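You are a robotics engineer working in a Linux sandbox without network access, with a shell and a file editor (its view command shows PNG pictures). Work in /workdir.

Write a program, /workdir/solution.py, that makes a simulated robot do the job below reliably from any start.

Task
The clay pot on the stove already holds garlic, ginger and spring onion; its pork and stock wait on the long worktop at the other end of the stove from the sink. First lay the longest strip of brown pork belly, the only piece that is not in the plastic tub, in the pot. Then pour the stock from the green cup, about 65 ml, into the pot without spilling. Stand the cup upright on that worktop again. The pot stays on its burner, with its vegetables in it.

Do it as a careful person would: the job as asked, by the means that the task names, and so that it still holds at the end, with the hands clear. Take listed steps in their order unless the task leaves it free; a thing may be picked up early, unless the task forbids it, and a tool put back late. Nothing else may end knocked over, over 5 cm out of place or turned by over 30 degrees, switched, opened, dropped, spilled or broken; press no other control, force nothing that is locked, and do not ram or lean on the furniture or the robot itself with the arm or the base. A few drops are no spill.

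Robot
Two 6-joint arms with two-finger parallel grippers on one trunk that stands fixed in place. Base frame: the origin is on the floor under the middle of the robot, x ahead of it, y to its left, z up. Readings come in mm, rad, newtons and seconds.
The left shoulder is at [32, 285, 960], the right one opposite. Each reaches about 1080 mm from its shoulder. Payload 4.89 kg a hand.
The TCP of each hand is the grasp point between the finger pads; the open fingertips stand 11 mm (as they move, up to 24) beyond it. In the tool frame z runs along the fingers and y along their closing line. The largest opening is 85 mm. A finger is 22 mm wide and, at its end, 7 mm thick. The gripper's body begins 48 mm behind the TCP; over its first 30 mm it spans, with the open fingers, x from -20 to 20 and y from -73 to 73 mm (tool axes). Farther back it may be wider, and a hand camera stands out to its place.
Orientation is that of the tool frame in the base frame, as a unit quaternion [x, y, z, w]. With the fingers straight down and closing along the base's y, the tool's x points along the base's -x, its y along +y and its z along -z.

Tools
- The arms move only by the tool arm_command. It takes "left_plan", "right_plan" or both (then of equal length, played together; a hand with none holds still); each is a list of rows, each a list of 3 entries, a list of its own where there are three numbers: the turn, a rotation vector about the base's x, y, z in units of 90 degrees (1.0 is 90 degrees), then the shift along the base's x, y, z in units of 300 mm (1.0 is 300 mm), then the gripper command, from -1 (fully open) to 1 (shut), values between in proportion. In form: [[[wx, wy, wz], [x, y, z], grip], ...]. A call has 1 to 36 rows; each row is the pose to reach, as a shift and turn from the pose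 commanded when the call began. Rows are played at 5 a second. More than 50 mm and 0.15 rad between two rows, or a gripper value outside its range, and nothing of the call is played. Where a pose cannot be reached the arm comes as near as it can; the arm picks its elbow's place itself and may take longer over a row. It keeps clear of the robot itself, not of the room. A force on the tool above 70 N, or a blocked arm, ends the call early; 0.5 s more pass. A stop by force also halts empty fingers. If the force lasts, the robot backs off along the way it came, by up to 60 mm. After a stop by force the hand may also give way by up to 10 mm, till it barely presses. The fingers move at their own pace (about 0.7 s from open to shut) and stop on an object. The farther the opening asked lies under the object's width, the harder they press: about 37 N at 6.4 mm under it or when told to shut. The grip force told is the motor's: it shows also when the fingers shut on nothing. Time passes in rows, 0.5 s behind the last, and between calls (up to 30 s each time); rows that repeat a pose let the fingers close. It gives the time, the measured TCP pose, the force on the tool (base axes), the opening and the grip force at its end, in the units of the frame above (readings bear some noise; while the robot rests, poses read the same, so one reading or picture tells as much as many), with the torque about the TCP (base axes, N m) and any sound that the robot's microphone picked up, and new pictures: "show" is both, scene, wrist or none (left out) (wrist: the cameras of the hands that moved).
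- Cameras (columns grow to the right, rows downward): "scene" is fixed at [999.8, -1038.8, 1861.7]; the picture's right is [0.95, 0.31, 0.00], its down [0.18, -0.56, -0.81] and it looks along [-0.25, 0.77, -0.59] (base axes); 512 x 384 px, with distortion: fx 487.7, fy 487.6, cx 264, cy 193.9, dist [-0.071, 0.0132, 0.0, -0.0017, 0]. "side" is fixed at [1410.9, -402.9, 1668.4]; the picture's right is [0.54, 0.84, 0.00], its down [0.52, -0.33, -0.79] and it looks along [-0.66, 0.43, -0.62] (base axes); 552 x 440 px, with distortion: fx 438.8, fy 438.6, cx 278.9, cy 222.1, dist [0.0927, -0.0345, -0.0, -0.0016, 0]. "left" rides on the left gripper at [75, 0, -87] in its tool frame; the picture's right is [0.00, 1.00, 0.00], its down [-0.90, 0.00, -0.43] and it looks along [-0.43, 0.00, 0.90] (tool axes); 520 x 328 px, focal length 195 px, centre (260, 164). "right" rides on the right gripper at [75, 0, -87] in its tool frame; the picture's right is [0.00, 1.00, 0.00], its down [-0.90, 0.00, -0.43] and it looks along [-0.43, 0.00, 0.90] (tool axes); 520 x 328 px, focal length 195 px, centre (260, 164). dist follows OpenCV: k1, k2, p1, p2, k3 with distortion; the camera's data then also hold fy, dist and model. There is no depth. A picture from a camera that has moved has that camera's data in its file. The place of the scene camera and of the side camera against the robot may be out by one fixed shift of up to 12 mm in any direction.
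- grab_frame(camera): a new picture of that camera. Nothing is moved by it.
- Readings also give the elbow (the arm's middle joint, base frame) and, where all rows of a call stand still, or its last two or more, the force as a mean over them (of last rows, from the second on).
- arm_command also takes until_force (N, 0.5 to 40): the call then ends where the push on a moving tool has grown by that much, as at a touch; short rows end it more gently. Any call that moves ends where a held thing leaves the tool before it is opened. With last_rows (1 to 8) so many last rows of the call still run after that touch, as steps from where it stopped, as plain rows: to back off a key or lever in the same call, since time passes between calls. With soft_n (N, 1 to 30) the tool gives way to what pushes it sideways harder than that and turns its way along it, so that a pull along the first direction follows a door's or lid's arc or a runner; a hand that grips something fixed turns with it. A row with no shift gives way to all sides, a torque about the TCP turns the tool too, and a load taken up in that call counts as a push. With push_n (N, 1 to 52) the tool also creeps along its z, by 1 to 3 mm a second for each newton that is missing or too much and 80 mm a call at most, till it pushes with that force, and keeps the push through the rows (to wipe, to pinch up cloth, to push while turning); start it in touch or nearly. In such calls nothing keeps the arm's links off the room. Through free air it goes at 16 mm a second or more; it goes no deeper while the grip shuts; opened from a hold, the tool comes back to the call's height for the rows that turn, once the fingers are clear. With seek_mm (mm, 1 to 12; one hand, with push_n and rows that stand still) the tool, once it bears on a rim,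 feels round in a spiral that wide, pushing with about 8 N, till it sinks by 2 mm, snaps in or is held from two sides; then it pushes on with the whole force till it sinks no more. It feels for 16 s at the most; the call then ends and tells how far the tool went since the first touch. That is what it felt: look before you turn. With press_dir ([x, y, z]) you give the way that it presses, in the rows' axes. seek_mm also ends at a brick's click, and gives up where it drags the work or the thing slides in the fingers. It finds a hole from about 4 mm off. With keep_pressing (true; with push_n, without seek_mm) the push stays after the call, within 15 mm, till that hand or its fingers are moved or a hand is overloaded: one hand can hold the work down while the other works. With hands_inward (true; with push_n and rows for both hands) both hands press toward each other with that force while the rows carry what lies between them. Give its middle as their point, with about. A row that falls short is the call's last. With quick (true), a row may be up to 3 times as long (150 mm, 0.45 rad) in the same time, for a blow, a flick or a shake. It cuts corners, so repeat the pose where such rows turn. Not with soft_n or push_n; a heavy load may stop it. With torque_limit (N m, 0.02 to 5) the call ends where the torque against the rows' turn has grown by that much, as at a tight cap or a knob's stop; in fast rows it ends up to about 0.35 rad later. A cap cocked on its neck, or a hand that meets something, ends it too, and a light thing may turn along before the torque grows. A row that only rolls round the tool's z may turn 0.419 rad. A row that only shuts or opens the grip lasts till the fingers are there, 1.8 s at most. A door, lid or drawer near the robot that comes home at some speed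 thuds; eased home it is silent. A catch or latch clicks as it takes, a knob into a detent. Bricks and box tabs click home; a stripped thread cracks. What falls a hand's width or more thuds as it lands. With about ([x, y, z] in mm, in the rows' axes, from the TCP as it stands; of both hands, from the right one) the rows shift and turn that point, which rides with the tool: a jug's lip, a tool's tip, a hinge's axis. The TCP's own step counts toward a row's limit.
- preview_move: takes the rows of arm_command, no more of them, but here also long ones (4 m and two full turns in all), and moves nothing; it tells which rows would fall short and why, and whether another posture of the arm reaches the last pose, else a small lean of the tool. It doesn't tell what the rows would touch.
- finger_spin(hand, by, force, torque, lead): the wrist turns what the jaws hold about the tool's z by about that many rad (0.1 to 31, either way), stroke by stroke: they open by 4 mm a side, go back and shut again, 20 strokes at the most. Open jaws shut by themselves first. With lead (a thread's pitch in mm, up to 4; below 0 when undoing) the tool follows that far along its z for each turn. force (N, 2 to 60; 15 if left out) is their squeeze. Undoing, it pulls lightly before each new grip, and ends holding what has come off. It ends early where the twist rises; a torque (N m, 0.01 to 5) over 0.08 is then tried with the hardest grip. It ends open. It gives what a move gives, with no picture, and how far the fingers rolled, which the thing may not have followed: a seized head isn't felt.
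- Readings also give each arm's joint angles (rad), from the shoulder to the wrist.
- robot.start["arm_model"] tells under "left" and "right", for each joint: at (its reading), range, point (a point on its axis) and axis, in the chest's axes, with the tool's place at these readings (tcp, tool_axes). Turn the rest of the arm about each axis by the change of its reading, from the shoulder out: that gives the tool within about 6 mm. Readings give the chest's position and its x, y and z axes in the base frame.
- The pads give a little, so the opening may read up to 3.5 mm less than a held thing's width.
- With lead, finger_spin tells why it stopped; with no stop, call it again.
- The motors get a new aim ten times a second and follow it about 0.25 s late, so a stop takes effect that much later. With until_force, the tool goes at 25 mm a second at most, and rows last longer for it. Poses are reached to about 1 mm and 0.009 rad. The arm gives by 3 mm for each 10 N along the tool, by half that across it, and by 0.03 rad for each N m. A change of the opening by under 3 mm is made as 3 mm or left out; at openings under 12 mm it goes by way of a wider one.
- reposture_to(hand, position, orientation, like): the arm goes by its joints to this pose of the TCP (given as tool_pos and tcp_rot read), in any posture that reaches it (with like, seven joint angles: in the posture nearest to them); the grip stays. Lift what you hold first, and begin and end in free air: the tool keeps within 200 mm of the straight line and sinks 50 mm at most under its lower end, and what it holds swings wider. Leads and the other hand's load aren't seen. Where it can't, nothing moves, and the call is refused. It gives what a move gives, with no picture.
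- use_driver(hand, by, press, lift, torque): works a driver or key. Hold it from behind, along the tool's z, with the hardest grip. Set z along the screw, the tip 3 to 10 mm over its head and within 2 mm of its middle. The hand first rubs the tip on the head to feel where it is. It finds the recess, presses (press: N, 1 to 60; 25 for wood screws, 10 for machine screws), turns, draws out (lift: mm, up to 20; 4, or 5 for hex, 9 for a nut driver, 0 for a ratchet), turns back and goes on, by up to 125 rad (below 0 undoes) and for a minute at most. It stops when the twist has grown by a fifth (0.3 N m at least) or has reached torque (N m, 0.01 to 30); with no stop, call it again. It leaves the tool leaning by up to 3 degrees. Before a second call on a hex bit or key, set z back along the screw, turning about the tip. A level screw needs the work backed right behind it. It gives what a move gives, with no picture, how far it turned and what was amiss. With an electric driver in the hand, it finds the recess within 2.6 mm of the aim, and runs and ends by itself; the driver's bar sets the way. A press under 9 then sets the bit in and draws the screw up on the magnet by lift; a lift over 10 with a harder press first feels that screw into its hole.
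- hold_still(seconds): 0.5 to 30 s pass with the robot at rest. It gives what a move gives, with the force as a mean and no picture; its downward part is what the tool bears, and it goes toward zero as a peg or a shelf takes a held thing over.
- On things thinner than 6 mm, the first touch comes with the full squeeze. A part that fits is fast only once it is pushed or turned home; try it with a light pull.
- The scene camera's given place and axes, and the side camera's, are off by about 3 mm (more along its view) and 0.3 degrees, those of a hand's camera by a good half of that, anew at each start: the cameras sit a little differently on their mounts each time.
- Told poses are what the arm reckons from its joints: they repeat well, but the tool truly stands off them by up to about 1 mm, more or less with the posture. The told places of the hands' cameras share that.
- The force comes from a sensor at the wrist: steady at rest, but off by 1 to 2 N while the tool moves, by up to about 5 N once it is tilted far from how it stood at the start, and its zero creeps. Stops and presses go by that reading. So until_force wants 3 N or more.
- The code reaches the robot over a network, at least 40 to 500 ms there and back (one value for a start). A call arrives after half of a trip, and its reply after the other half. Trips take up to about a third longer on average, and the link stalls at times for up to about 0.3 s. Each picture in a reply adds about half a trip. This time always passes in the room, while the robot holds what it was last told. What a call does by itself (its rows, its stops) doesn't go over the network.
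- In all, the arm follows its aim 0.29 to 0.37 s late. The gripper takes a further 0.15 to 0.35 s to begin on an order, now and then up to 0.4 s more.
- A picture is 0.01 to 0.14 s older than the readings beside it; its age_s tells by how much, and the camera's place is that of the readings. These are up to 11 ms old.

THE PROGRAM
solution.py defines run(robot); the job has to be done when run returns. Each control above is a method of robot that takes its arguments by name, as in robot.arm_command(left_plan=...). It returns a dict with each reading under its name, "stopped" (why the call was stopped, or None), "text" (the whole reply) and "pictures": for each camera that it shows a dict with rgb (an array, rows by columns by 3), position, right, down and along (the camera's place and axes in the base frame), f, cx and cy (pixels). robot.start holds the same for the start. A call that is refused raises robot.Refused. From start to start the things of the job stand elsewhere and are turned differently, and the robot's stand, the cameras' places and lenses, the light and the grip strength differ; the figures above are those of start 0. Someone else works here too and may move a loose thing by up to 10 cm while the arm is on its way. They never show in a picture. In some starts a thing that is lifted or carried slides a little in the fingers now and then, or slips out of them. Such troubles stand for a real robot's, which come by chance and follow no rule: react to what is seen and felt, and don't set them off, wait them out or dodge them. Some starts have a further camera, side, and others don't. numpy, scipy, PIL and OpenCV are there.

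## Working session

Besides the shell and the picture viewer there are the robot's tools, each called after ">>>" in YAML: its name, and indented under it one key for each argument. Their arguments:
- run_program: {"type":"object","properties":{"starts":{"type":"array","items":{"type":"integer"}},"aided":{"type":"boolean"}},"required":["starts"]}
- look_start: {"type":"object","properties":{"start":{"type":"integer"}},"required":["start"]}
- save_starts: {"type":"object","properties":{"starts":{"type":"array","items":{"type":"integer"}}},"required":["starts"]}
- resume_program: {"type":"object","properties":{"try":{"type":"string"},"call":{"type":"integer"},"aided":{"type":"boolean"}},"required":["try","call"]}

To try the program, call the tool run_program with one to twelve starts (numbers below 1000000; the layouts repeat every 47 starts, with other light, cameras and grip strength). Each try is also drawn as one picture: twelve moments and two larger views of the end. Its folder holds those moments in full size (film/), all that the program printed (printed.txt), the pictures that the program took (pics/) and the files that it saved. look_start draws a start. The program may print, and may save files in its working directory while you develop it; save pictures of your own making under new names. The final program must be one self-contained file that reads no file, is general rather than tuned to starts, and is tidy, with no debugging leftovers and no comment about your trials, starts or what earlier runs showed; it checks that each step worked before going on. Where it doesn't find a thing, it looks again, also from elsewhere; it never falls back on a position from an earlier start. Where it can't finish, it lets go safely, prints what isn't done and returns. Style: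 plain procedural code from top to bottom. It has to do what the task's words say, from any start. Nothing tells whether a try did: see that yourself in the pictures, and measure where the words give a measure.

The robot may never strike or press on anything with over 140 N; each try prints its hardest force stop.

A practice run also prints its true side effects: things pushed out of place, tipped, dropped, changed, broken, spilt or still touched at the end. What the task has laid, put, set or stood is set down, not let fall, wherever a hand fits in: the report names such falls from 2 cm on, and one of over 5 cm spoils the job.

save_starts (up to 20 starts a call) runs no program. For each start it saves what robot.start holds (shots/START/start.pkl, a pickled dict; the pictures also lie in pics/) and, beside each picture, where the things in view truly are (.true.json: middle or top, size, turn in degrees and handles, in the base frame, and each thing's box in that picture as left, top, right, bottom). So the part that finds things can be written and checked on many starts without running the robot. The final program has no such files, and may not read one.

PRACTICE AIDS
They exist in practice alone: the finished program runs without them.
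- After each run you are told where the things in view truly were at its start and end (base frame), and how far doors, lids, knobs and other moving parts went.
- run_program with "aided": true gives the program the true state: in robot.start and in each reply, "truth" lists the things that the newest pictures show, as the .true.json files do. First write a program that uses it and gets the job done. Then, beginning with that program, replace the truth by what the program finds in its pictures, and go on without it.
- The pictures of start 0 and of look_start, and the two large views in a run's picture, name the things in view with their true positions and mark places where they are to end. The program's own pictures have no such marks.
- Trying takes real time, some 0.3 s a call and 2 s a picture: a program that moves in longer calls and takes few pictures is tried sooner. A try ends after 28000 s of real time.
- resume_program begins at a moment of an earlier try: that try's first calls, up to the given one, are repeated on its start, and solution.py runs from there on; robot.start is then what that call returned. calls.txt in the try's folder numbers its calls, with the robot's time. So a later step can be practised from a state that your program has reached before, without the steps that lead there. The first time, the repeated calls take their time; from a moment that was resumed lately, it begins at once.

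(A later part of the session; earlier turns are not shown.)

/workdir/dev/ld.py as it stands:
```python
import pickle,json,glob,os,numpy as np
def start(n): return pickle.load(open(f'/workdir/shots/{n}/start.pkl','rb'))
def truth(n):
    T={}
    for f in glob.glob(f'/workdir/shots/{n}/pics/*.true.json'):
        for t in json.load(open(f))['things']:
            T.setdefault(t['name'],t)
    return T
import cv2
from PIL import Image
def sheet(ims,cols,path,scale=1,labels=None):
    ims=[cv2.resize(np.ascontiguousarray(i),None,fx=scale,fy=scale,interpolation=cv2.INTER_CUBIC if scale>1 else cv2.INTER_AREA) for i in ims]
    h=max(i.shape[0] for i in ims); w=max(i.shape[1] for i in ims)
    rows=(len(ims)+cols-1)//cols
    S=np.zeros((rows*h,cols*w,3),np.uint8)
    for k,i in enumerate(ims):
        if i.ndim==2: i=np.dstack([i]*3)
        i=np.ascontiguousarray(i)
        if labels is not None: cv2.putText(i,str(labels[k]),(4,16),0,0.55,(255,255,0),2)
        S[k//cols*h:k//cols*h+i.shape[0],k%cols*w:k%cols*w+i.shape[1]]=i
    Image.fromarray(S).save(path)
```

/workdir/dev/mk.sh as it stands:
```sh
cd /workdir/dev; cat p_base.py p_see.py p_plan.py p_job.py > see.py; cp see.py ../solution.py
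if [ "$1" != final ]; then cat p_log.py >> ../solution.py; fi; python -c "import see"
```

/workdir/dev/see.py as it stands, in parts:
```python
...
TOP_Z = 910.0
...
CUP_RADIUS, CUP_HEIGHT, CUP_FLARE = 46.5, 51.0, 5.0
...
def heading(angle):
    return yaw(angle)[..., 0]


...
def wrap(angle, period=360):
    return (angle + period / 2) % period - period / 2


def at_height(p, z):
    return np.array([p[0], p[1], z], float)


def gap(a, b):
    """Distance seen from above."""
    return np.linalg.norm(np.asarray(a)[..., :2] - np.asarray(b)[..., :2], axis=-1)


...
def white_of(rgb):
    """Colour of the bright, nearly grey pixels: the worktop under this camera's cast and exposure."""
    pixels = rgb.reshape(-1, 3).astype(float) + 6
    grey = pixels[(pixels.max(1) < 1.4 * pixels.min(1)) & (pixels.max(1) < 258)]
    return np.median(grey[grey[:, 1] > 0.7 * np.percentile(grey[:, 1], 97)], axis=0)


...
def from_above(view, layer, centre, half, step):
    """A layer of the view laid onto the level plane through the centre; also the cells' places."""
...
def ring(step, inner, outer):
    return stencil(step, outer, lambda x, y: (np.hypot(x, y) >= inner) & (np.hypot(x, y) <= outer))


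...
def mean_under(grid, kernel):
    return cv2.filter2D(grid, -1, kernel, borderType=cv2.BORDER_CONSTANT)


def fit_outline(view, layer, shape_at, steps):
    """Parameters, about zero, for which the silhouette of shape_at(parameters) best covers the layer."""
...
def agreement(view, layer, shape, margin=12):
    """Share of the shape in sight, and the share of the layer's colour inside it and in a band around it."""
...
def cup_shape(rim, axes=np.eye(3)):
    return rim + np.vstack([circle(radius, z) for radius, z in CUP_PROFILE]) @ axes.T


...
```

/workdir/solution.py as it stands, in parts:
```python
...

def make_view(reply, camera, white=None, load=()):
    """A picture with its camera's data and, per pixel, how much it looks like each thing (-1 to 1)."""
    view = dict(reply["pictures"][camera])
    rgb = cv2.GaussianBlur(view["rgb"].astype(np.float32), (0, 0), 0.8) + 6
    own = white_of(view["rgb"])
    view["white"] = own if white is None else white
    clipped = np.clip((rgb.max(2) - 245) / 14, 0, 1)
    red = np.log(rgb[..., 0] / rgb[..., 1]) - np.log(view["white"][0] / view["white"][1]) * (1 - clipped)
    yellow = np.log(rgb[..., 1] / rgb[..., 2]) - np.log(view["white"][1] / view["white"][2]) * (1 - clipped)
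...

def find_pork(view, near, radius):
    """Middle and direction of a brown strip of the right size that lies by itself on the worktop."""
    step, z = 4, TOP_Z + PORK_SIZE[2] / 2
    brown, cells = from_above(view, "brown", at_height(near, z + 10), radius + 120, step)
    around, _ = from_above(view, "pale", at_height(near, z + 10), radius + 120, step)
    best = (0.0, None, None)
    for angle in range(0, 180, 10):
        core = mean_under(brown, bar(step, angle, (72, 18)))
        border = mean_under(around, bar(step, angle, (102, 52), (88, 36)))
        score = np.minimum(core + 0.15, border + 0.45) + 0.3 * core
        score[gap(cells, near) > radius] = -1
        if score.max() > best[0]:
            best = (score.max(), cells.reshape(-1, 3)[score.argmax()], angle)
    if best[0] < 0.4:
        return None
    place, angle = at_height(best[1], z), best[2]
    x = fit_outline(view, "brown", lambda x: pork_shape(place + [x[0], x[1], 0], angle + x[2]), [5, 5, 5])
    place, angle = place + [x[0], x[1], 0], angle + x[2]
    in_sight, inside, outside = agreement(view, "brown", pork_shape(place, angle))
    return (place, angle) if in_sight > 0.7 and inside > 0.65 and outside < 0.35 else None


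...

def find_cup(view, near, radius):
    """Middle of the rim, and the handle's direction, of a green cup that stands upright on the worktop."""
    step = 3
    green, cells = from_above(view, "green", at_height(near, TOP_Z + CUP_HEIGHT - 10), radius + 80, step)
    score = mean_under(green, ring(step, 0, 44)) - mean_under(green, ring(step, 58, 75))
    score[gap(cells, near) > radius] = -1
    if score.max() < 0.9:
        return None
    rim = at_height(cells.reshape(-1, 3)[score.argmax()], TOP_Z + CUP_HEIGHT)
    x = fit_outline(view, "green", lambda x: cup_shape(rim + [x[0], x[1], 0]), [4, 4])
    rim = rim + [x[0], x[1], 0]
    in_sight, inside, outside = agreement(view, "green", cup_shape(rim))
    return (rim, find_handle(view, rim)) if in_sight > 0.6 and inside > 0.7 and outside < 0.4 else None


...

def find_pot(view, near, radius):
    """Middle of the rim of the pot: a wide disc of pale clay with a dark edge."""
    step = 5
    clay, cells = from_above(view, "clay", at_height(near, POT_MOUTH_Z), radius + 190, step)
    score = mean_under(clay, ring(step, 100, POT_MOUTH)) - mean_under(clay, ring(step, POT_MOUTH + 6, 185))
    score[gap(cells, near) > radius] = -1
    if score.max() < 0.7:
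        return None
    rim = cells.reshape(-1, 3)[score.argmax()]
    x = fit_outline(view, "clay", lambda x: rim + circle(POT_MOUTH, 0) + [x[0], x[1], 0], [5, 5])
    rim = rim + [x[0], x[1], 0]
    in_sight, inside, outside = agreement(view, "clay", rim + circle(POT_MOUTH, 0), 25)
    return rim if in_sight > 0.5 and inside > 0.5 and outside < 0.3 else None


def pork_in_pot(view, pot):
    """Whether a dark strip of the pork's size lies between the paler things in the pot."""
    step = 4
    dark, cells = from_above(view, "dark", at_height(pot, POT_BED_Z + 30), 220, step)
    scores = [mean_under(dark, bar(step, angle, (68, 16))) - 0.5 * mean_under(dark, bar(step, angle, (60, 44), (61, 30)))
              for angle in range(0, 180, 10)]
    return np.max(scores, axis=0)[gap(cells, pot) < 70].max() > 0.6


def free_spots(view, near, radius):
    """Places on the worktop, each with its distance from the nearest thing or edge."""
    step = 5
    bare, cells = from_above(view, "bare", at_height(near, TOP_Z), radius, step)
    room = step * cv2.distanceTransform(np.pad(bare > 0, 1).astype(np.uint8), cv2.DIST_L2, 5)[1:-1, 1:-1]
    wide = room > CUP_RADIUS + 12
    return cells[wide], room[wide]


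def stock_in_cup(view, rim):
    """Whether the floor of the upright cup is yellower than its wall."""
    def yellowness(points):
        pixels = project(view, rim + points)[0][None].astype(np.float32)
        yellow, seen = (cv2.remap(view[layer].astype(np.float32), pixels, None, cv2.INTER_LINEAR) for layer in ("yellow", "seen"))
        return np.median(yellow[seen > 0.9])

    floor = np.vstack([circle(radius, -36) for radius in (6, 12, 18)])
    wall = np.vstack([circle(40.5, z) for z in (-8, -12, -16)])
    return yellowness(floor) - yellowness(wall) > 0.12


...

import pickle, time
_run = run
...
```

View /tmp/a.png

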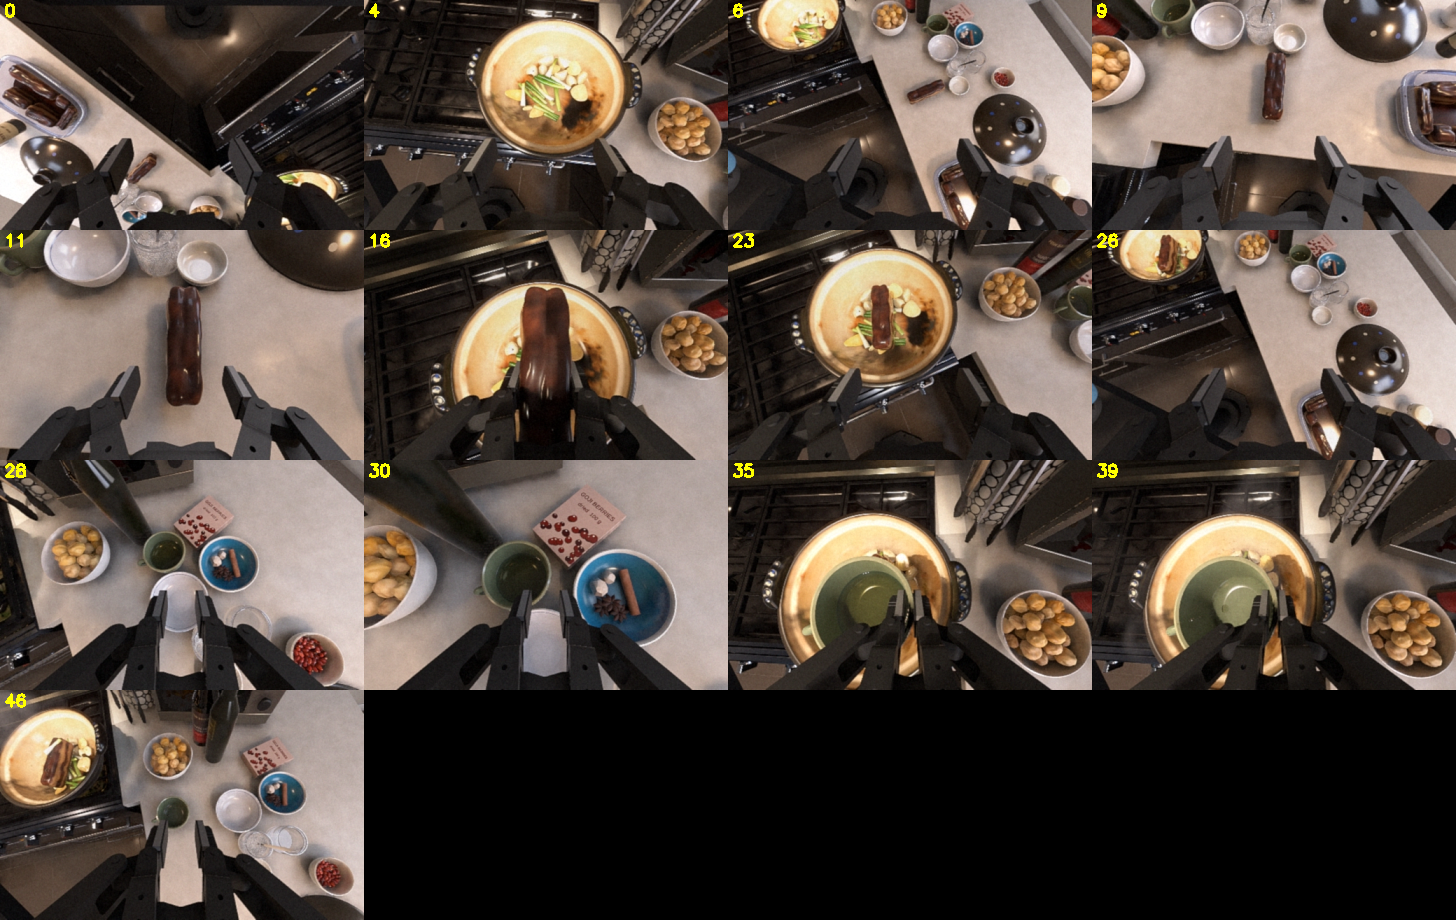

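>>> run_program:
  starts: [101,107,114,119,138,130,95,135]

```text
start 101: the program ran to its end; ended at 155 s after 59 calls; force stops 0; side effects: none; picture: runs/010_start101/film.png
truly, at the start (base frame, mm): long pork belly strip middle [739.0, -215.0, 934.0], turned 140.0 degrees; clay pot middle [742.0, 248.0, 993.0], turned -135.0 degrees; green cup middle [783.0, -95.0, 935.0], turned 51.0 degrees; worktop top [615.0, -700.0, 910.0], turned -135.0 degrees
truly, at the end (base frame, mm): long pork belly strip middle [730.0, 251.0, 980.0], turned -152.0 degrees; clay pot middle [742.0, 248.0, 993.0], turned -135.0 degrees; green cup middle [707.0, -207.0, 935.0], turned 41.0 degrees; sauce dish middle [766.0, -394.0, 923.0], turned -135.0 degrees; sugar spoon middle [839.0, -376.0, 951.0], turned -70.0 degrees; sugar jar middle [830.0, -357.0, 937.0], turned -135.0 degrees; small white bowl middle [887.0, -276.0, 931.0], turned -135.0 degrees; empty glass jar middle [880.0, -416.0, 939.0], turned -135.0 degrees; medium burner cap middle [407.0, 580.0, 918.0], turned -135.0 degrees; narrow pork belly strip middle [458.0, -486.0, 935.0], turned -43.0 degrees; left burner grate middle [473.0, 663.0, 926.0], turned -135.0 degrees; lid middle [1023.0, -131.0, 1163.0], turned -132.0 degrees; pork belly cube middle [404.0, -477.0, 935.0], turned -130.0 degrees; peeled chestnut middle [888.0, -55.0, 952.0], turned 127.0 degrees; peeled chestnut middle [918.0, -74.0, 962.0], turned 118.0 degrees; peeled chestnut middle [884.0, -30.0, 963.0], turned 111.0 degrees
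truly, parts that move: front right burner knob turns from 0 (shut) to 270 (open) degrees: 180 at the start, 180 to 180 on the way, 180 at the end
Setback: the thing is not where it was seen
Setback: the pork is not seen in the pot
Done.

start 107: the program ran to its end; ended at 108 s after 46 calls; force stops 0; side effects: none; picture: runs/010_start107/film.png
truly, at the start (base frame, mm): long pork belly strip middle [656.0, -289.0, 934.0], turned -135.0 degrees; clay pot middle [778.0, 283.0, 993.0], turned -135.0 degrees; green cup middle [796.0, -133.0, 935.0], turned -177.0 degrees; worktop top [651.0, -665.0, 910.0], turned -135.0 degrees; ginger slice middle [706.0, 336.0, 963.0], turned -146.0 degrees; garlic clove middle [707.0, 291.0, 954.0], turned 156.0 degrees; spring onion piece middle [719.0, 323.0, 959.0], turned 50.0 degrees; ginger slice middle [721.0, 269.0, 952.0], turned -135.0 degrees; spring onion piece middle [735.0, 251.0, 955.0], turned -62.0 degrees; spring onion piece middle [736.0, 236.0, 954.0], turned -68.0 degrees; spring onion piece middle [741.0, 271.0, 956.0], turned 106.0 degrees; spring onion piece middle [733.0, 322.0, 953.0], turned -86.0 degrees; oven dial middle [474.0, 322.0, 866.0], turned to 0.0 degrees (shut 0.0, open 270.0); spring onion piece middle [744.0, 309.0, 952.0], turned 100.0 degrees; rear right burner knob middle [571.0, 225.0, 866.0], turned to 0.0 degrees (shut 0.0, open 270.0); spring onion piece middle [752.0, 316.0, 952.0], turned 97.0 degrees
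truly, at the end (base frame, mm): long pork belly strip middle [758.0, 291.0, 983.0], turned -141.0 degrees; clay pot middle [778.0, 283.0, 993.0], turned -135.0 degrees; green cup middle [687.0, -215.0, 935.0], turned -179.0 degrees; worktop top [651.0, -665.0, 910.0], turned -135.0 degrees; sauce dish middle [801.0, -359.0, 923.0], turned -135.0 degrees; medium burner cap middle [443.0, 615.0, 918.0], turned -135.0 degrees; narrow pork belly strip middle [493.0, -451.0, 935.0], turned -43.0 degrees; sugar spoon middle [874.0, -341.0, 951.0], turned -70.0 degrees; sugar jar middle [865.0, -322.0, 937.0], turned -135.0 degrees; left burner grate middle [508.0, 698.0, 926.0], turned -135.0 degrees; front left burner knob middle [295.0, 501.0, 866.0], turned to 0.0 degrees (shut 0.0, open 270.0); pork belly cube middle [439.0, -442.0, 935.0], turned -130.0 degrees; thick pork belly piece middle [487.0, -524.0, 938.0], turned -135.0 degrees; rear left burner knob middle [378.0, 419.0, 866.0], turned to 0.0 degrees (shut 0.0, open 270.0); empty glass jar middle [915.0, -380.0, 939.0], turned -135.0 degrees; small white bowl middle [923.0, -241.0, 931.0], turned -135.0 degrees
truly, parts that move: oven dial turns from 0 (shut) to 270 (open) degrees: 0 at the start, 0 to 0 on the way, 0 at the end; rear right burner knob turns from 0 (shut) to 270 (open) degrees: 0 at the start, 0 to 0 on the way, 0 at the end; front left burner knob turns from 0 (shut) to 270 (open) degrees: 0 at the start, 0 to 0 on the way, 0 at the end; rear left burner knob turns from 0 (shut) to 270 (open) degrees: 0 at the start, 0 to 0 on the way, 0 at the end; cutlery drawer slides from 0 (shut) to 420 (open) mm: 0 at the start, 0 to 0 on the way, 0 at the end
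Done.

start 114: the program ran to its end; ended at 123 s after 51 calls; force stops 0; side effects: none; picture: runs/010_start114/film.png
truly, at the start (base frame, mm): long pork belly strip middle [607.0, -269.0, 934.0], turned 159.0 degrees; clay pot middle [742.0, 248.0, 993.0], turned -135.0 degrees; green cup middle [843.0, -134.0, 935.0], turned 136.0 degrees; worktop top [615.0, -700.0, 910.0], turned -135.0 degrees; ginger slice middle [670.0, 301.0, 963.0], turned -146.0 degrees; oven dial middle [439.0, 286.0, 866.0], turned to 0.0 degrees (shut 0.0, open 270.0); garlic clove middle [672.0, 256.0, 954.0], turned 156.0 degrees; spring onion piece middle [684.0, 288.0, 959.0], turned 50.0 degrees; ginger slice middle [685.0, 234.0, 952.0], turned -135.0 degrees; rear right burner knob middle [536.0, 190.0, 866.0], turned to 0.0 degrees (shut 0.0, open 270.0); spring onion piece middle [700.0, 216.0, 955.0], turned -62.0 degrees; spring onion piece middle [700.0, 201.0, 954.0], turned -68.0 degrees; spring onion piece middle [706.0, 236.0, 956.0], turned 106.0 degrees; spring onion piece middle [698.0, 287.0, 953.0], turned -86.0 degrees; spring onion piece middle [709.0, 274.0, 952.0], turned 100.0 degrees; rear left burner knob middle [342.0, 383.0, 866.0], turned to 0.0 degrees (shut 0.0, open 270.0)
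truly, at the end (base frame, mm): long pork belly strip middle [730.0, 259.0, 983.0], turned -158.0 degrees; clay pot middle [742.0, 248.0, 993.0], turned -135.0 degrees; green cup middle [706.0, -185.0, 935.0], turned 132.0 degrees; sauce dish middle [766.0, -394.0, 923.0], turned -135.0 degrees; sugar spoon middle [839.0, -376.0, 951.0], turned -70.0 degrees; sugar jar middle [830.0, -357.0, 937.0], turned -135.0 degrees; medium burner cap middle [407.0, 580.0, 918.0], turned -135.0 degrees; small white bowl middle [887.0, -276.0, 931.0], turned -135.0 degrees; left burner grate middle [473.0, 663.0, 926.0], turned -135.0 degrees; empty glass jar middle [880.0, -416.0, 939.0], turned -135.0 degrees; lid middle [1023.0, -131.0, 1163.0], turned -132.0 degrees; peeled chestnut middle [918.0, -74.0, 962.0], turned 118.0 degrees; peeled chestnut middle [888.0, -55.0, 952.0], turned 127.0 degrees; narrow pork belly strip middle [458.0, -486.0, 935.0], turned -43.0 degrees; mug middle [254.0, 806.0, 957.0], turned -95.0 degrees; front left burner knob middle [259.0, 466.0, 866.0], turned to 0.0 degrees (shut 0.0, open 270.0)
truly, parts that move: oven dial turns from 0 (shut) to 270 (open) degrees: 0 at the start, 0 to 0 on the way, 0 at the end; rear right burner knob turns from 0 (shut) to 270 (open) degrees: 0 at the start, 0 to 0 on the way, 0 at the end; rear left burner knob turns from 0 (shut) to 270 (open) degrees: 0 at the start, 0 to 0 on the way, 0 at the end; front left burner knob turns from 0 (shut) to 270 (open) degrees: 0 at the start, 0 to 0 on the way, 0 at the end; cutlery drawer slides from 0 (shut) to 420 (open) mm: 0 at the start, 0 to 0 on the way, 0 at the end; front right burner knob turns from 0 (shut) to 270 (open) degrees: 180 at the start, 180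 to 180 on the way, 180 at the end
Done.

start 119: the program ran to its end; ended at 144 s after 55 calls; force stops 0; side effects: none; picture: runs/010_start119/film.png
truly, at the start (base frame, mm): long pork belly strip middle [686.0, -197.0, 934.0], turned -46.0 degrees; clay pot middle [778.0, 283.0, 993.0], turned -135.0 degrees; green cup middle [831.0, -100.0, 935.0], turned 80.0 degrees; worktop top [651.0, -665.0, 910.0], turned -135.0 degrees
truly, at the end (base frame, mm): long pork belly strip middle [774.0, 284.0, 986.0], turned 27.0 degrees; clay pot middle [778.0, 283.0, 993.0], turned -135.0 degrees; green cup middle [727.0, -189.0, 935.0], turned 64.0 degrees; sauce dish middle [801.0, -358.0, 923.0], turned -135.0 degrees; sugar spoon middle [875.0, -341.0, 951.0], turned -70.0 degrees; sugar jar middle [865.0, -322.0, 937.0], turned -135.0 degrees; narrow pork belly strip middle [493.0, -451.0, 935.0], turned -43.0 degrees; small white bowl middle [923.0, -241.0, 931.0], turned -135.0 degrees; empty glass jar middle [915.0, -380.0, 939.0], turned -135.0 degrees; pork belly cube middle [439.0, -442.0, 935.0], turned -130.0 degrees; medium burner cap middle [443.0, 615.0, 918.0], turned -135.0 degrees; thick pork belly piece middle [487.0, -524.0, 938.0], turned -135.0 degrees; clay pot lid middle [722.0, -595.0, 949.0], turned -135.0 degrees; lid middle [1058.0, -96.0, 1163.0], turned -132.0 degrees; left burner grate middle [508.0, 698.0, 926.0], turned -135.0 degrees; goji berry dish middle [895.0, -505.0, 928.0], turned -135.0 degrees
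truly, parts that move: front left burner knob turns from 0 (shut) to 270 (open) degrees: 0 at the start, 0 to 0 on the way, 0 at the end; front right burner knob turns from 0 (shut) to 270 (open) degrees: 180 at the start, 180 to 180 on the way, 180 at the end
Setback: the thing is not where it was seen
Done.

start 138: the program ran to its end; ended at 164 s after 66 calls; force stops 0; side effects: none; picture: runs/010_start138/film.png
truly, at the start (base frame, mm): long pork belly strip middle [651.0, -346.0, 934.0], turned 32.0 degrees; clay pot middle [778.0, 283.0, 993.0], turned -135.0 degrees; green cup middle [822.0, -80.0, 935.0], turned -35.0 degrees; worktop top [651.0, -665.0, 910.0], turned -135.0 degrees; oven dial middle [474.0, 322.0, 866.0], turned to 0.0 degrees (shut 0.0, open 270.0); rear right burner knob middle [571.0, 225.0, 866.0], turned to 0.0 degrees (shut 0.0, open 270.0); garlic clove middle [707.0, 291.0, 954.0], turned 156.0 degrees; ginger slice middle [720.0, 269.0, 952.0], turned -135.0 degrees; ginger slice middle [706.0, 337.0, 963.0], turned -146.0 degrees; spring onion piece middle [719.0, 323.0, 959.0], turned 50.0 degrees; spring onion piece middle [736.0, 237.0, 954.0], turned -68.0 degrees; spring onion piece middle [735.0, 252.0, 955.0], turned -62.0 degrees; spring onion piece middle [741.0, 271.0, 956.0], turned 106.0 degrees; spring onion piece middle [733.0, 322.0, 953.0], turned -86.0 degrees; rear left burner knob middle [377.0, 419.0, 866.0], turned to 0.0 degrees (shut 0.0, open 270.0); front right burner knob middle [654.0, 142.0, 866.0], turned to 180.0 degrees (shut 0.0, open 270.0)
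truly, at the end (base frame, mm): long pork belly strip middle [773.0, 288.0, 985.0], turned 44.0 degrees; clay pot middle [778.0, 283.0, 993.0], turned -135.0 degrees; green cup middle [722.0, -212.0, 935.0], turned -98.0 degrees; sauce dish middle [801.0, -358.0, 923.0], turned -135.0 degrees; sugar spoon middle [875.0, -341.0, 951.0], turned -70.0 degrees; medium burner cap middle [443.0, 615.0, 918.0], turned -135.0 degrees; sugar jar middle [865.0, -322.0, 937.0], turned -135.0 degrees; left burner grate middle [508.0, 698.0, 926.0], turned -135.0 degrees; small white bowl middle [923.0, -241.0, 931.0], turned -135.0 degrees; front left burner knob middle [295.0, 501.0, 866.0], turned to 0.0 degrees (shut 0.0, open 270.0); narrow pork belly strip middle [493.0, -451.0, 935.0], turned -43.0 degrees; empty glass jar middle [915.0, -380.0, 939.0], turned -135.0 degrees; rear left burner knob middle [377.0, 419.0, 866.0], turned to 0.0 degrees (shut 0.0, open 270.0); pork belly cube middle [439.0, -442.0, 935.0], turned -130.0 degrees; mug middle [290.0, 842.0, 957.0], turned -95.0 degrees; lid middle [1058.0, -96.0, 1163.0], turned -132.0 degrees
truly, parts that move: oven dial turns from 0 (shut) to 270 (open) degrees: 0 at the start, 0 to 0 on the way, 0 at the end; rear right burner knob turns from 0 (shut) to 270 (open) degrees: 0 at the start, 0 to 0 on the way, 0 at the end; rear left burner knob turns from 0 (shut) to 270 (open) degrees: 0 at the start, 0 to 0 on the way, 0 at the end; front right burner knob turns from 0 (shut) to 270 (open) degrees: 180 at the start, 180 to 180 on the way, 180 at the end; front left burner knob turns from 0 (shut) to 270 (open) degrees: 0 at the start, 0 to 0 on the way, 0 at the end; cutlery drawer slides from 0 (shut) to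 420 (open) mm: 0 at the start, 0 to 0 on the way, 0 at the end; dial turns from 0 (shut) to 355 (open) degrees: 0 at the start, 0 to 0 on the way, 0 at the end
Setback: the thing is not where it was seen
Setback: the thing is not where it was seen
Setback: the thing is not where it was seen
Done.

start 130: the program ran to its end; ended at 116 s after 46 calls; force stops 0; side effects: none; picture: runs/010_start130/film.png
truly, at the start (base frame, mm): long pork belly strip middle [876.0, -51.0, 934.0], turned 127.0 degrees; clay pot middle [813.0, 318.0, 993.0], turned -135.0 degrees; green cup middle [1044.0, -136.0, 935.0], turned 127.0 degrees; worktop top [686.0, -629.0, 910.0], turned -135.0 degrees; oven dial middle [510.0, 357.0, 866.0], turned to 0.0 degrees (shut 0.0, open 270.0)
truly, at the end (base frame, mm): long pork belly strip middle [799.0, 287.0, 980.0], turned -159.0 degrees; clay pot middle [813.0, 318.0, 993.0], turned -135.0 degrees; green cup middle [855.0, -47.0, 935.0], turned 130.0 degrees; lid middle [1093.0, -61.0, 1163.0], turned -132.0 degrees; small white bowl middle [958.0, -206.0, 931.0], turned -135.0 degrees; sugar spoon middle [910.0, -306.0, 951.0], turned -70.0 degrees; peeled chestnut middle [989.0, -4.0, 962.0], turned 118.0 degrees; sugar jar middle [900.0, -286.0, 937.0], turned -135.0 degrees; peeled chestnut middle [958.0, 16.0, 952.0], turned 127.0 degrees; peeled chestnut middle [984.0, 19.0, 966.0], turned -140.0 degrees; peeled chestnut middle [955.0, 41.0, 963.0], turned 111.0 degrees; lid middle [1132.0, 5.0, 1153.0], turned -83.0 degrees; oil bottle middle [1093.0, -61.0, 1039.0], turned -132.0 degrees; peeled chestnut middle [976.0, 52.0, 973.0], turned 46.0 degrees; peeled chestnut middle [983.0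, 4.0, 944.0], turned -71.0 degrees; peeled chestnut middle [1001.0, 41.0, 973.0], turned 126.0 degrees
truly, parts that move: oven dial turns from 0 (shut) to 270 (open) degrees: 0 at the start, 0 to 0 on the way, 0 at the end; front left burner knob turns from 0 (shut) to 270 (open) degrees: 0 at the start, 0 to 0 on the way, 0 at the end; rear left burner knob turns from 0 (shut) to 270 (open) degrees: 0 at the start, 0 to 0 on the way, 0 at the end
Done.

start 95: the program ran to its end; ended at 109 s after 45 calls; force stops 0; side effects: none; picture: runs/010_start95/film.png
truly, at the start (base frame, mm): long pork belly strip middle [821.0, -167.0, 934.0], turned -153.0 degrees; clay pot middle [813.0, 318.0, 993.0], turned -135.0 degrees; green cup middle [1044.0, -136.0, 935.0], turned 127.0 degrees; lid middle [574.0, -628.0, 1093.0], turned -135.0 degrees; soy sauce bottle middle [574.0, -628.0, 1004.0], turned -135.0 degrees; short pork belly piece middle [468.0, -542.0, 933.0], turned -135.0 degrees; red pork belly strip middle [418.0, -463.0, 936.0], turned -134.0 degrees; plastic tub middle [474.0, -474.0, 938.0], turned -135.0 degrees; thick pork belly piece middle [523.0, -489.0, 938.0], turned -135.0 degrees; pork belly cube middle [474.0, -406.0, 935.0], turned -130.0 degrees; narrow pork belly strip middle [529.0, -416.0, 935.0], turned -43.0 degrees; garlic clove middle [743.0, 327.0, 954.0], turned 156.0 degrees; oven dial middle [510.0, 357.0, 866.0], turned to 0.0 degrees (shut 0.0, open 270.0); kitchen scale tare button middle [388.0, -805.0, 929.0], slid to -0.0 (shut 0.0, open 2.0); ginger slice middle [741.0, 372.0, 963.0], turned -146.0 degrees; ginger slice middle [756.0, 304.0, 952.0], turned -135.0 degrees
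truly, at the end (base frame, mm): long pork belly strip middle [804.0, 296.0, 980.0], turned -137.0 degrees; clay pot middle [813.0, 318.0, 993.0], turned -135.0 degrees; green cup middle [865.0, -41.0, 935.0], turned 128.0 degrees; lid middle [1093.0, -61.0, 1163.0], turned -132.0 degrees; small white bowl middle [958.0, -206.0, 931.0], turned -135.0 degrees; sugar spoon middle [910.0, -306.0, 951.0], turned -70.0 degrees; peeled chestnut middle [989.0, -4.0, 962.0], turned 118.0 degrees; sugar jar middle [900.0, -286.0, 937.0], turned -135.0 degrees; peeled chestnut middle [958.0, 16.0, 952.0], turned 127.0 degrees; peeled chestnut middle [984.0, 19.0, 966.0], turned -140.0 degrees; peeled chestnut middle [955.0, 41.0, 963.0], turned 111.0 degrees; oil bottle middle [1093.0, -61.0, 1039.0], turned -132.0 degrees; lid middle [1132.0, 5.0, 1153.0], turned -83.0 degrees; peeled chestnut middle [976.0, 52.0, 973.0], turned 46.0 degrees; peeled chestnut middle [983.0, 4.0, 944.0], turned -71.0 degrees; peeled chestnut middle [1002.0, 41.0, 973.0], turned 126.0 degrees
truly, parts that move: oven dial turns from 0 (shut) to 270 (open) degrees: 0 at the start, 0 to 0 on the way, 0 at the end; kitchen scale tare button slides from 0 (shut) to 2 (open) mm: -0 at the start, -0 to -0 on the way, -0 at the end; front left burner knob turns from 0 (shut) to 270 (open) degrees: 0 at the start, 0 to 0 on the way, 0 at the end; dial turns from 0 (shut) to 355 (open) degrees: 0 at the start, 0 to 0 on the way, 0 at the end; rear left burner knob turns from 0 (shut) to 270 (open) degrees: 0 at the start, 0 to 0 on the way, 0 at the end
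Done.

start 135: the program ran to its end; ended at 117 s after 51 calls; force stops 0; side effects: none; picture: runs/010_start135/film.png
truly, at the start (base frame, mm): long pork belly strip middle [750.0, -198.0, 934.0], turned -85.0 degrees; clay pot middle [813.0, 318.0, 993.0], turned -135.0 degrees; green cup middle [1044.0, -136.0, 935.0], turned 127.0 degrees; worktop top [686.0, -629.0, 910.0], turned -135.0 degrees; pork belly cube middle [474.0, -406.0, 935.0], turned -130.0 degrees
truly, at the end (base frame, mm): long pork belly strip middle [798.0, 297.0, 980.0], turned -131.0 degrees; clay pot middle [813.0, 318.0, 993.0], turned -135.0 degrees; green cup middle [858.0, -39.0, 935.0], turned 132.0 degrees; worktop top [686.0, -629.0, 910.0], turned -135.0 degrees; lid middle [1093.0, -61.0, 1163.0], turned -132.0 degrees; peeled chestnut middle [989.0, -4.0, 962.0], turned 118.0 degrees; small white bowl middle [958.0, -206.0, 931.0], turned -135.0 degrees; peeled chestnut middle [958.0, 16.0, 952.0], turned 127.0 degrees; peeled chestnut middle [984.0, 19.0, 966.0], turned -140.0 degrees; peeled chestnut middle [955.0, 41.0, 963.0], turned 111.0 degrees; sugar spoon middle [910.0, -306.0, 951.0], turned -70.0 degrees; lid middle [1132.0, 5.0, 1153.0], turned -83.0 degrees; peeled chestnut middle [976.0, 52.0, 973.0], turned 46.0 degrees; oil bottle middle [1093.0, -61.0, 1039.0], turned -132.0 degrees; sugar jar middle [900.0, -286.0, 937.0], turned -135.0 degrees; peeled chestnut middle [983.0, 4.0, 944.0], turned -71.0 degrees
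truly, parts that move: front left burner knob turns from 0 (shut) to 270 (open) degrees: 0 at the start, 0 to 0 on the way, 0 at the end
Done.
```

```bash
cd /workdir/dev; python - <<'E'
from ld import *
print(truth(3)['worktop'])
E
cat > pics.py <<'E'
import sys
from ld import *; from see import *
def log(tag): return pickle.load(open(glob.glob(f'/workdir/runs/{tag}')[0]+'/log.pkl','rb'))
def views(L):
    W=None; last=None
    for i,(n,k,r,cpu) in enumerate(L):
        if 'right_tool_pos' in r: last=r
        if 'right' in r.get('pictures',{}):
            if i==0 or abs(last['right_tool_pos'][2]-1320)<3 or last['right_tool_pos'][2]>1235: W=white_of(r['pictures']['right']['rgb'])
            yield i,{**last,'pictures':r['pictures']},W
E
python - <<'E'
from pics import *
ims=[];lab=[]
for t in ('010_start101','010_start119','010_start138'):
    for i,r,W in views(log(t)):
        z=r['right_tool_pos'][2]
        if r['right_grip_width']>20 and z<1200 and i>3 and (r['right_grip_width']<30 or t[-3:]=='101'): ims.append(r['pictures']['right']['rgb']); lab.append(f'{t[-3:]}:{i}')
sheet(ims,5,'/tmp/a.png',.6,lab)
E
```

```text
{'name': 'worktop', 'top': [651.0, -665.0, 910.0], 'size': [1660.0, 740.0], 'yaw': -135.0, 'box': [-6, 242, 466, 450]}
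```

View /tmp/a.png

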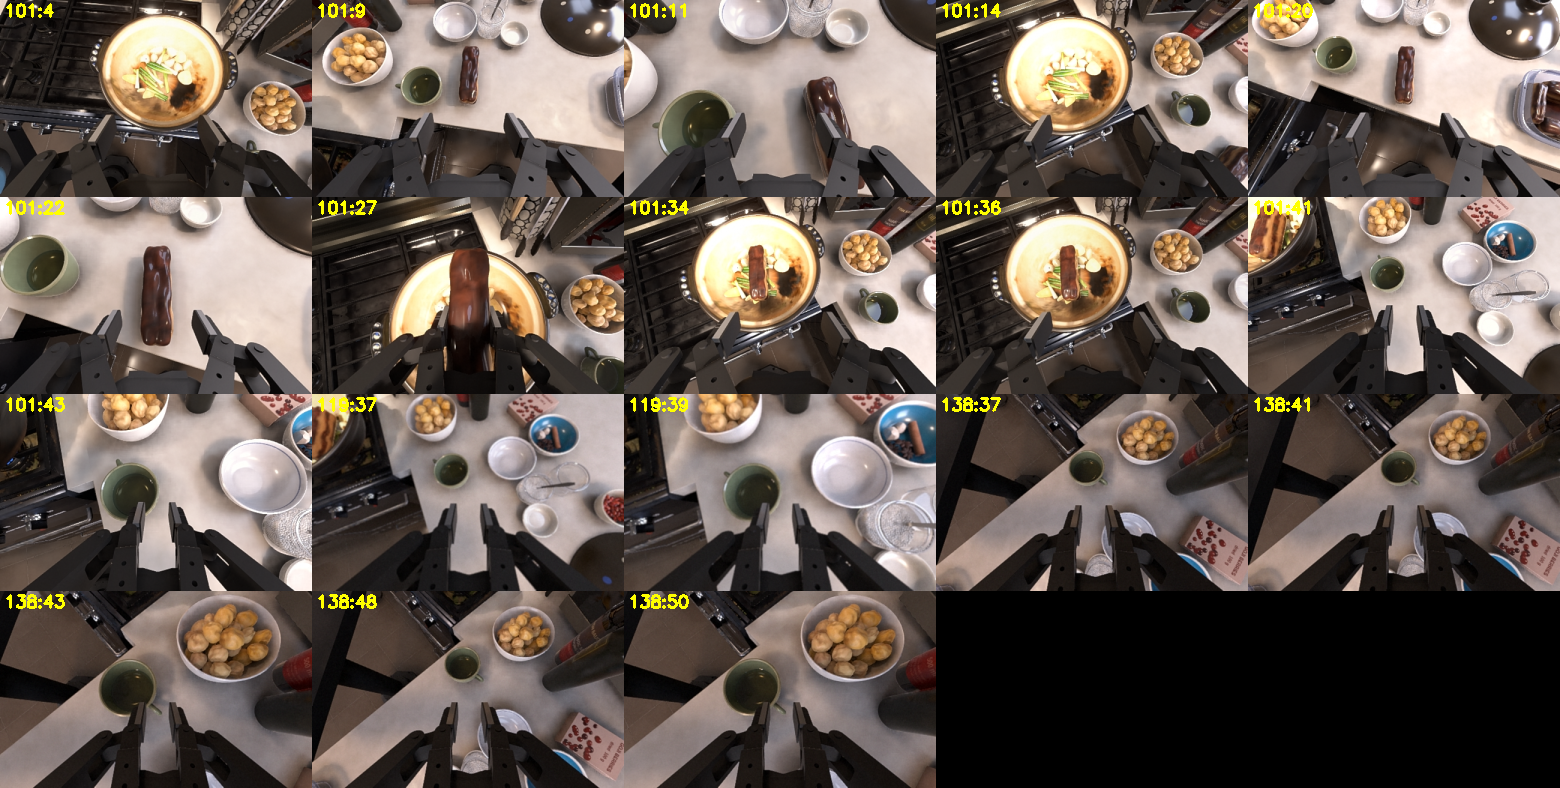

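```bash
cd /workdir/dev; cat > harvest.py <<'E'
"""Replays logged runs with their own solution.py and stores each finder call in data/RUN.pkl"""
import sys,os,glob,pickle,runpy,io,contextlib,numpy as np
os.makedirs('data',exist_ok=True)
for d in sorted(glob.glob('/workdir/runs/0*_start*')):
    tag=os.path.basename(d)
    if int(tag[:3])<9 or os.path.exists(f'data/{tag}.pkl') or not os.path.exists(d+'/log.pkl'): continue
    L=pickle.load(open(d+'/log.pkl','rb')); G={}
    exec(open(d+'/solution.py').read().split('import pickle, time')[0],G)
    class R:
        start=L[0][2]; Refused=type('Refused',(Exception,),{}); i=0
        def __getattr__(s,n):
            def f(**k):
                s.i+=1; assert L[s.i][0]==n,(s.i,n); return L[s.i][2]
            return f
    r=R(); out=[]; mv=G['make_view']
    def make_view(*a):
        v=mv(*a); v['args']=a; return v
    G['make_view']=make_view
    for name in ('find_pork','find_cup','find_pot','pork_in_pot','stock_in_cup','free_spots'):
        def w(v,*a,f=G[name],name=name):
            x=f(v,*a); out.append((tag,r.i,name,v['args'],a,None if name=='free_spots' else x)); return x
        G[name]=w
    try:
        with contextlib.redirect_stdout(io.StringIO()): G['run'](r)
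    except Exception as e: print(tag,'replay diverged',repr(e))
    pickle.dump(out,open(f'data/{tag}.pkl','wb'))
E
python harvest.py; cat > ds.py <<'E'
from ld import *; import see; from see import *
def calls(name=None,pat='*'):
    for f in sorted(glob.glob(f'/workdir/dev/data/{pat}.pkl')):
        for c in pickle.load(open(f,'rb')):
            if name in (None,c[2]): yield c
def layer(v,k): return np.dstack([np.uint8((v[k]+1)*127)]*3)
E
python - <<'E'
from ds import *
ims=[];lab=[]
for tag,i,name,va,a,x in calls():
    if name in('find_pork','find_cup','pork_in_pot') and (x is None or (x is False and i>15)):
        v=make_view(*va); ims+=[v['rgb'],layer(v,{'find_pork':'brown','find_cup':'green','pork_in_pot':'dark'}[name])]; lab+=[f'{tag[-3:]}:{i}','']; print(tag,i,name,v['white'],white_of(v['rgb']))
sheet(ims,4,'/tmp/a.png',.7,lab)
E
```

```text
010_start101 11 find_pork [210. 194. 190.] [215. 198. 192.]
010_start107 24 find_cup [234. 199. 182.] [237. 201. 182.]
010_start119 9 find_pork [226. 207. 203.] [214. 197. 193.]
010_start135 29 find_cup [228. 207. 191.] [232. 210. 195.]
010_start138 10 find_pork [192. 174. 172.] [185. 163. 155.]
010_start138 33 find_cup [185. 168. 167.] [201. 181. 178.]
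010_start138 37 find_cup [195. 175. 170.] [158. 142. 139.]
010_start138 43 find_cup [196. 176. 173.] [148. 134. 131.]
```

View /tmp/a.png

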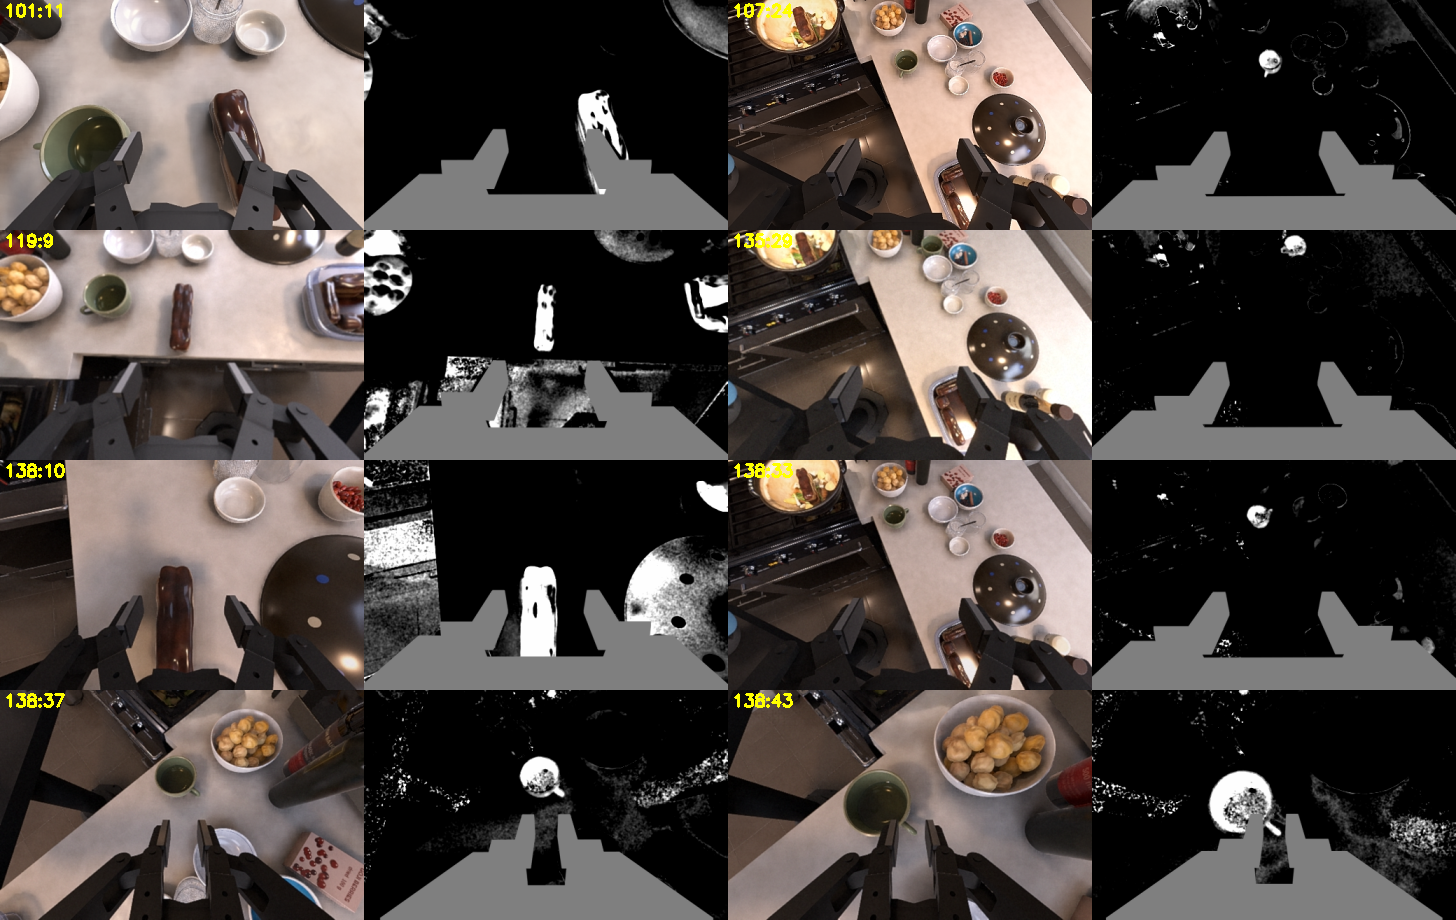

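```bash
cd /workdir/dev; cat > t11.py <<'E'
from ds import *
def cupdiag(view,near,radius):
    step=3
    green, cells = from_above(view, "green", at_height(near, TOP_Z + CUP_HEIGHT - 10), radius + 80, step)
    score = mean_under(green, ring(step, 0, 44)) - mean_under(green, ring(step, 58, 75))
    score[gap(cells, near) > radius] = -1; out=[]
    for k in range(2):
        rim = at_height(cells.reshape(-1, 3)[score.argmax()], TOP_Z + CUP_HEIGHT); s=score.max(); score[gap(cells,rim)<90]=-1
        x = fit_outline(view, "green", lambda x: cup_shape(rim + [x[0], x[1], 0]), [4, 4]); rim = rim + [x[0], x[1], 0]
        out.append((rim[:2],s,*agreement(view, "green", cup_shape(rim))))
    return out
for tag,i,name,va,a,x in calls('find_cup'):
    v=make_view(*va); n=int(tag.split('start')[1])%47; t=truth(n)['green cup']; rim=(t['centre']-12*heading(t['yaw']))[:2]
    d=cupdiag(v,*a)
    print(tag[-3:],i,int(v['position'][2]),(d[0][0]-rim).round().astype(int),np.round(d[0][1:],2),np.round(d[1][1:],2) if d[1][1]>.5 else '', x and x[1] is not None and int(wrap(x[1]-t['yaw'])))
E
python t11.py
```

```text
rt3 26 1435 [6 6] [1.61 1.08 0.74 0.03] [0.7  0.   0.   0.08] 3
rt3 28 1235 [0 4] [1.68 1.04 0.89 0.08] [0.79 1.05 0.34 0.06] -1
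rt3 30 1133 [-1  3] [1.51 0.93 0.93 0.12] [0.6  1.03 0.35 0.1 ] 1
rt3 46 1334 [-194   92] [1.49 0.86 0.89 0.03] [0.78 1.06 0.29 0.1 ] 15
101 39 1435 [3 1] [1.79 1.07 0.79 0.  ] [0.7 0.  0.  0. ] False
101 41 1235 [3 1] [1.87 1.04 0.85 0.01]  1
101 43 1133 [3 1] [1.65 0.94 0.89 0.03]  1
101 59 1334 [ -77 -109] [1.64 0.91 0.84 0.02] [0.65 1.06 0.2  0.02] -11
107 24 1436 [-2  2] [1.5  1.07 0.7  0.03] [0.7 0.  0.  0. ] None
107 26 1355 [-2  1] [1.68 1.06 0.77 0.03] [0.71 0.   0.   0.  ] -1
107 28 1235 [-3  2] [1.7  1.04 0.78 0.04]  1
107 30 1133 [-3  0] [1.65 0.93 0.86 0.01]  -5
107 46 1334 [-113  -80] [1.51 0.91 0.77 0.  ] [1.03 0.93 0.96 0.68] False
114 31 1436 [-4  4] [1.54 1.07 0.73 0.04] [0.7 0.  0.  0. ] 4
114 33 1235 [-1  2] [1.74 1.04 0.83 0.04]  0
114 35 1132 [-1  1] [1.61 0.94 0.88 0.04]  0
114 51 1334 [-142  -50] [1.56 0.9  0.82 0.02]  -6
119 35 1435 [ 1 -1] [1.76 1.07 0.78 0.  ] [0.7 0.  0.  0. ] False
119 37 1235 [ 1 -1] [1.89 1.04 0.87 0.01]  0
119 39 1133 [ 1 -1] [1.67 0.94 0.89 0.01]  0
119 55 1334 [-109  -88] [1.64 0.93 0.83 0.01] [0.64 1.06 0.17 0.01] -20
130 26 1436 [-1  4] [1.65 1.08 0.81 0.12] [0.7  0.   0.   0.07] 5
130 28 1235 [1 1] [1.73 1.04 0.95 0.12] [0.76 1.05 0.45 0.12] -1
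130 30 1133 [0 1] [1.59 0.94 0.97 0.1 ] [0.72 1.03 0.39 0.1 ] -1
130 46 1334 [-188   90] [1.47 0.92 0.92 0.04]  3
135 29 1436 [1 6] [1.49 1.08 0.67 0.05] [0.7 0.  0.  0. ] None
135 31 1355 [-1  4] [1.64 1.06 0.77 0.06] [0.75 1.06 0.94 0.72] 3
135 33 1235 [0 2] [1.72 1.04 0.86 0.05] [0.65 1.05 0.3  0.02] -1
135 35 1133 [0 1] [1.58 0.93 0.88 0.06] [0.59 1.03 0.3  0.06] 1
135 51 1334 [-188  100] [1.48 0.9  0.81 0.02] [0.61 1.06 0.2  0.02] 3
138 33 1436 [ 2 -4] [1.38 1.07 0.59 0.02] [0.7 0.  0.  0. ] None
138 35 1355 [ 1 -4] [1.65 1.06 0.77 0.05] [0.71 0.   0.   0.  ] 1
138 37 1235 [ 5 -3] [1.51 1.04 0.69 0.04]  None
138 39 1435 [ 1 -3] [1.57 1.07 0.72 0.02] [0.7 0.  0.  0. ] 1
138 41 1235 [ 5 -3] [1.54 1.04 0.73 0.04]  1
138 43 1133 [ 4 -5] [1.38 0.93 0.7  0.03]  None
138 46 1435 [ 1 -3] [1.49 1.07 0.7  0.02] [0.7 0.  0.  0. ] 1
138 48 1235 [ 5 -4] [1.6  1.04 0.79 0.04]  1
138 50 1134 [ 5 -4] [1.4  0.94 0.73 0.03]  -1
138 66 1333 [ -92 -128] [1.45 0.88 0.84 0.03]  -61
t95 25 1435 [4 3] [1.51 1.08 0.75 0.1 ] [0.7 0.  0.  0. ] 3
t95 27 1234 [2 0] [1.68 1.04 0.93 0.11] [0.68 1.05 0.41 0.09] -1
t95 29 1133 [ 2 -1] [1.5  0.94 0.95 0.09] [0.54 1.03 0.36 0.09] -1
t95 45 1334 [-176   95] [1.68 1.   0.95 0.05]  1
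```

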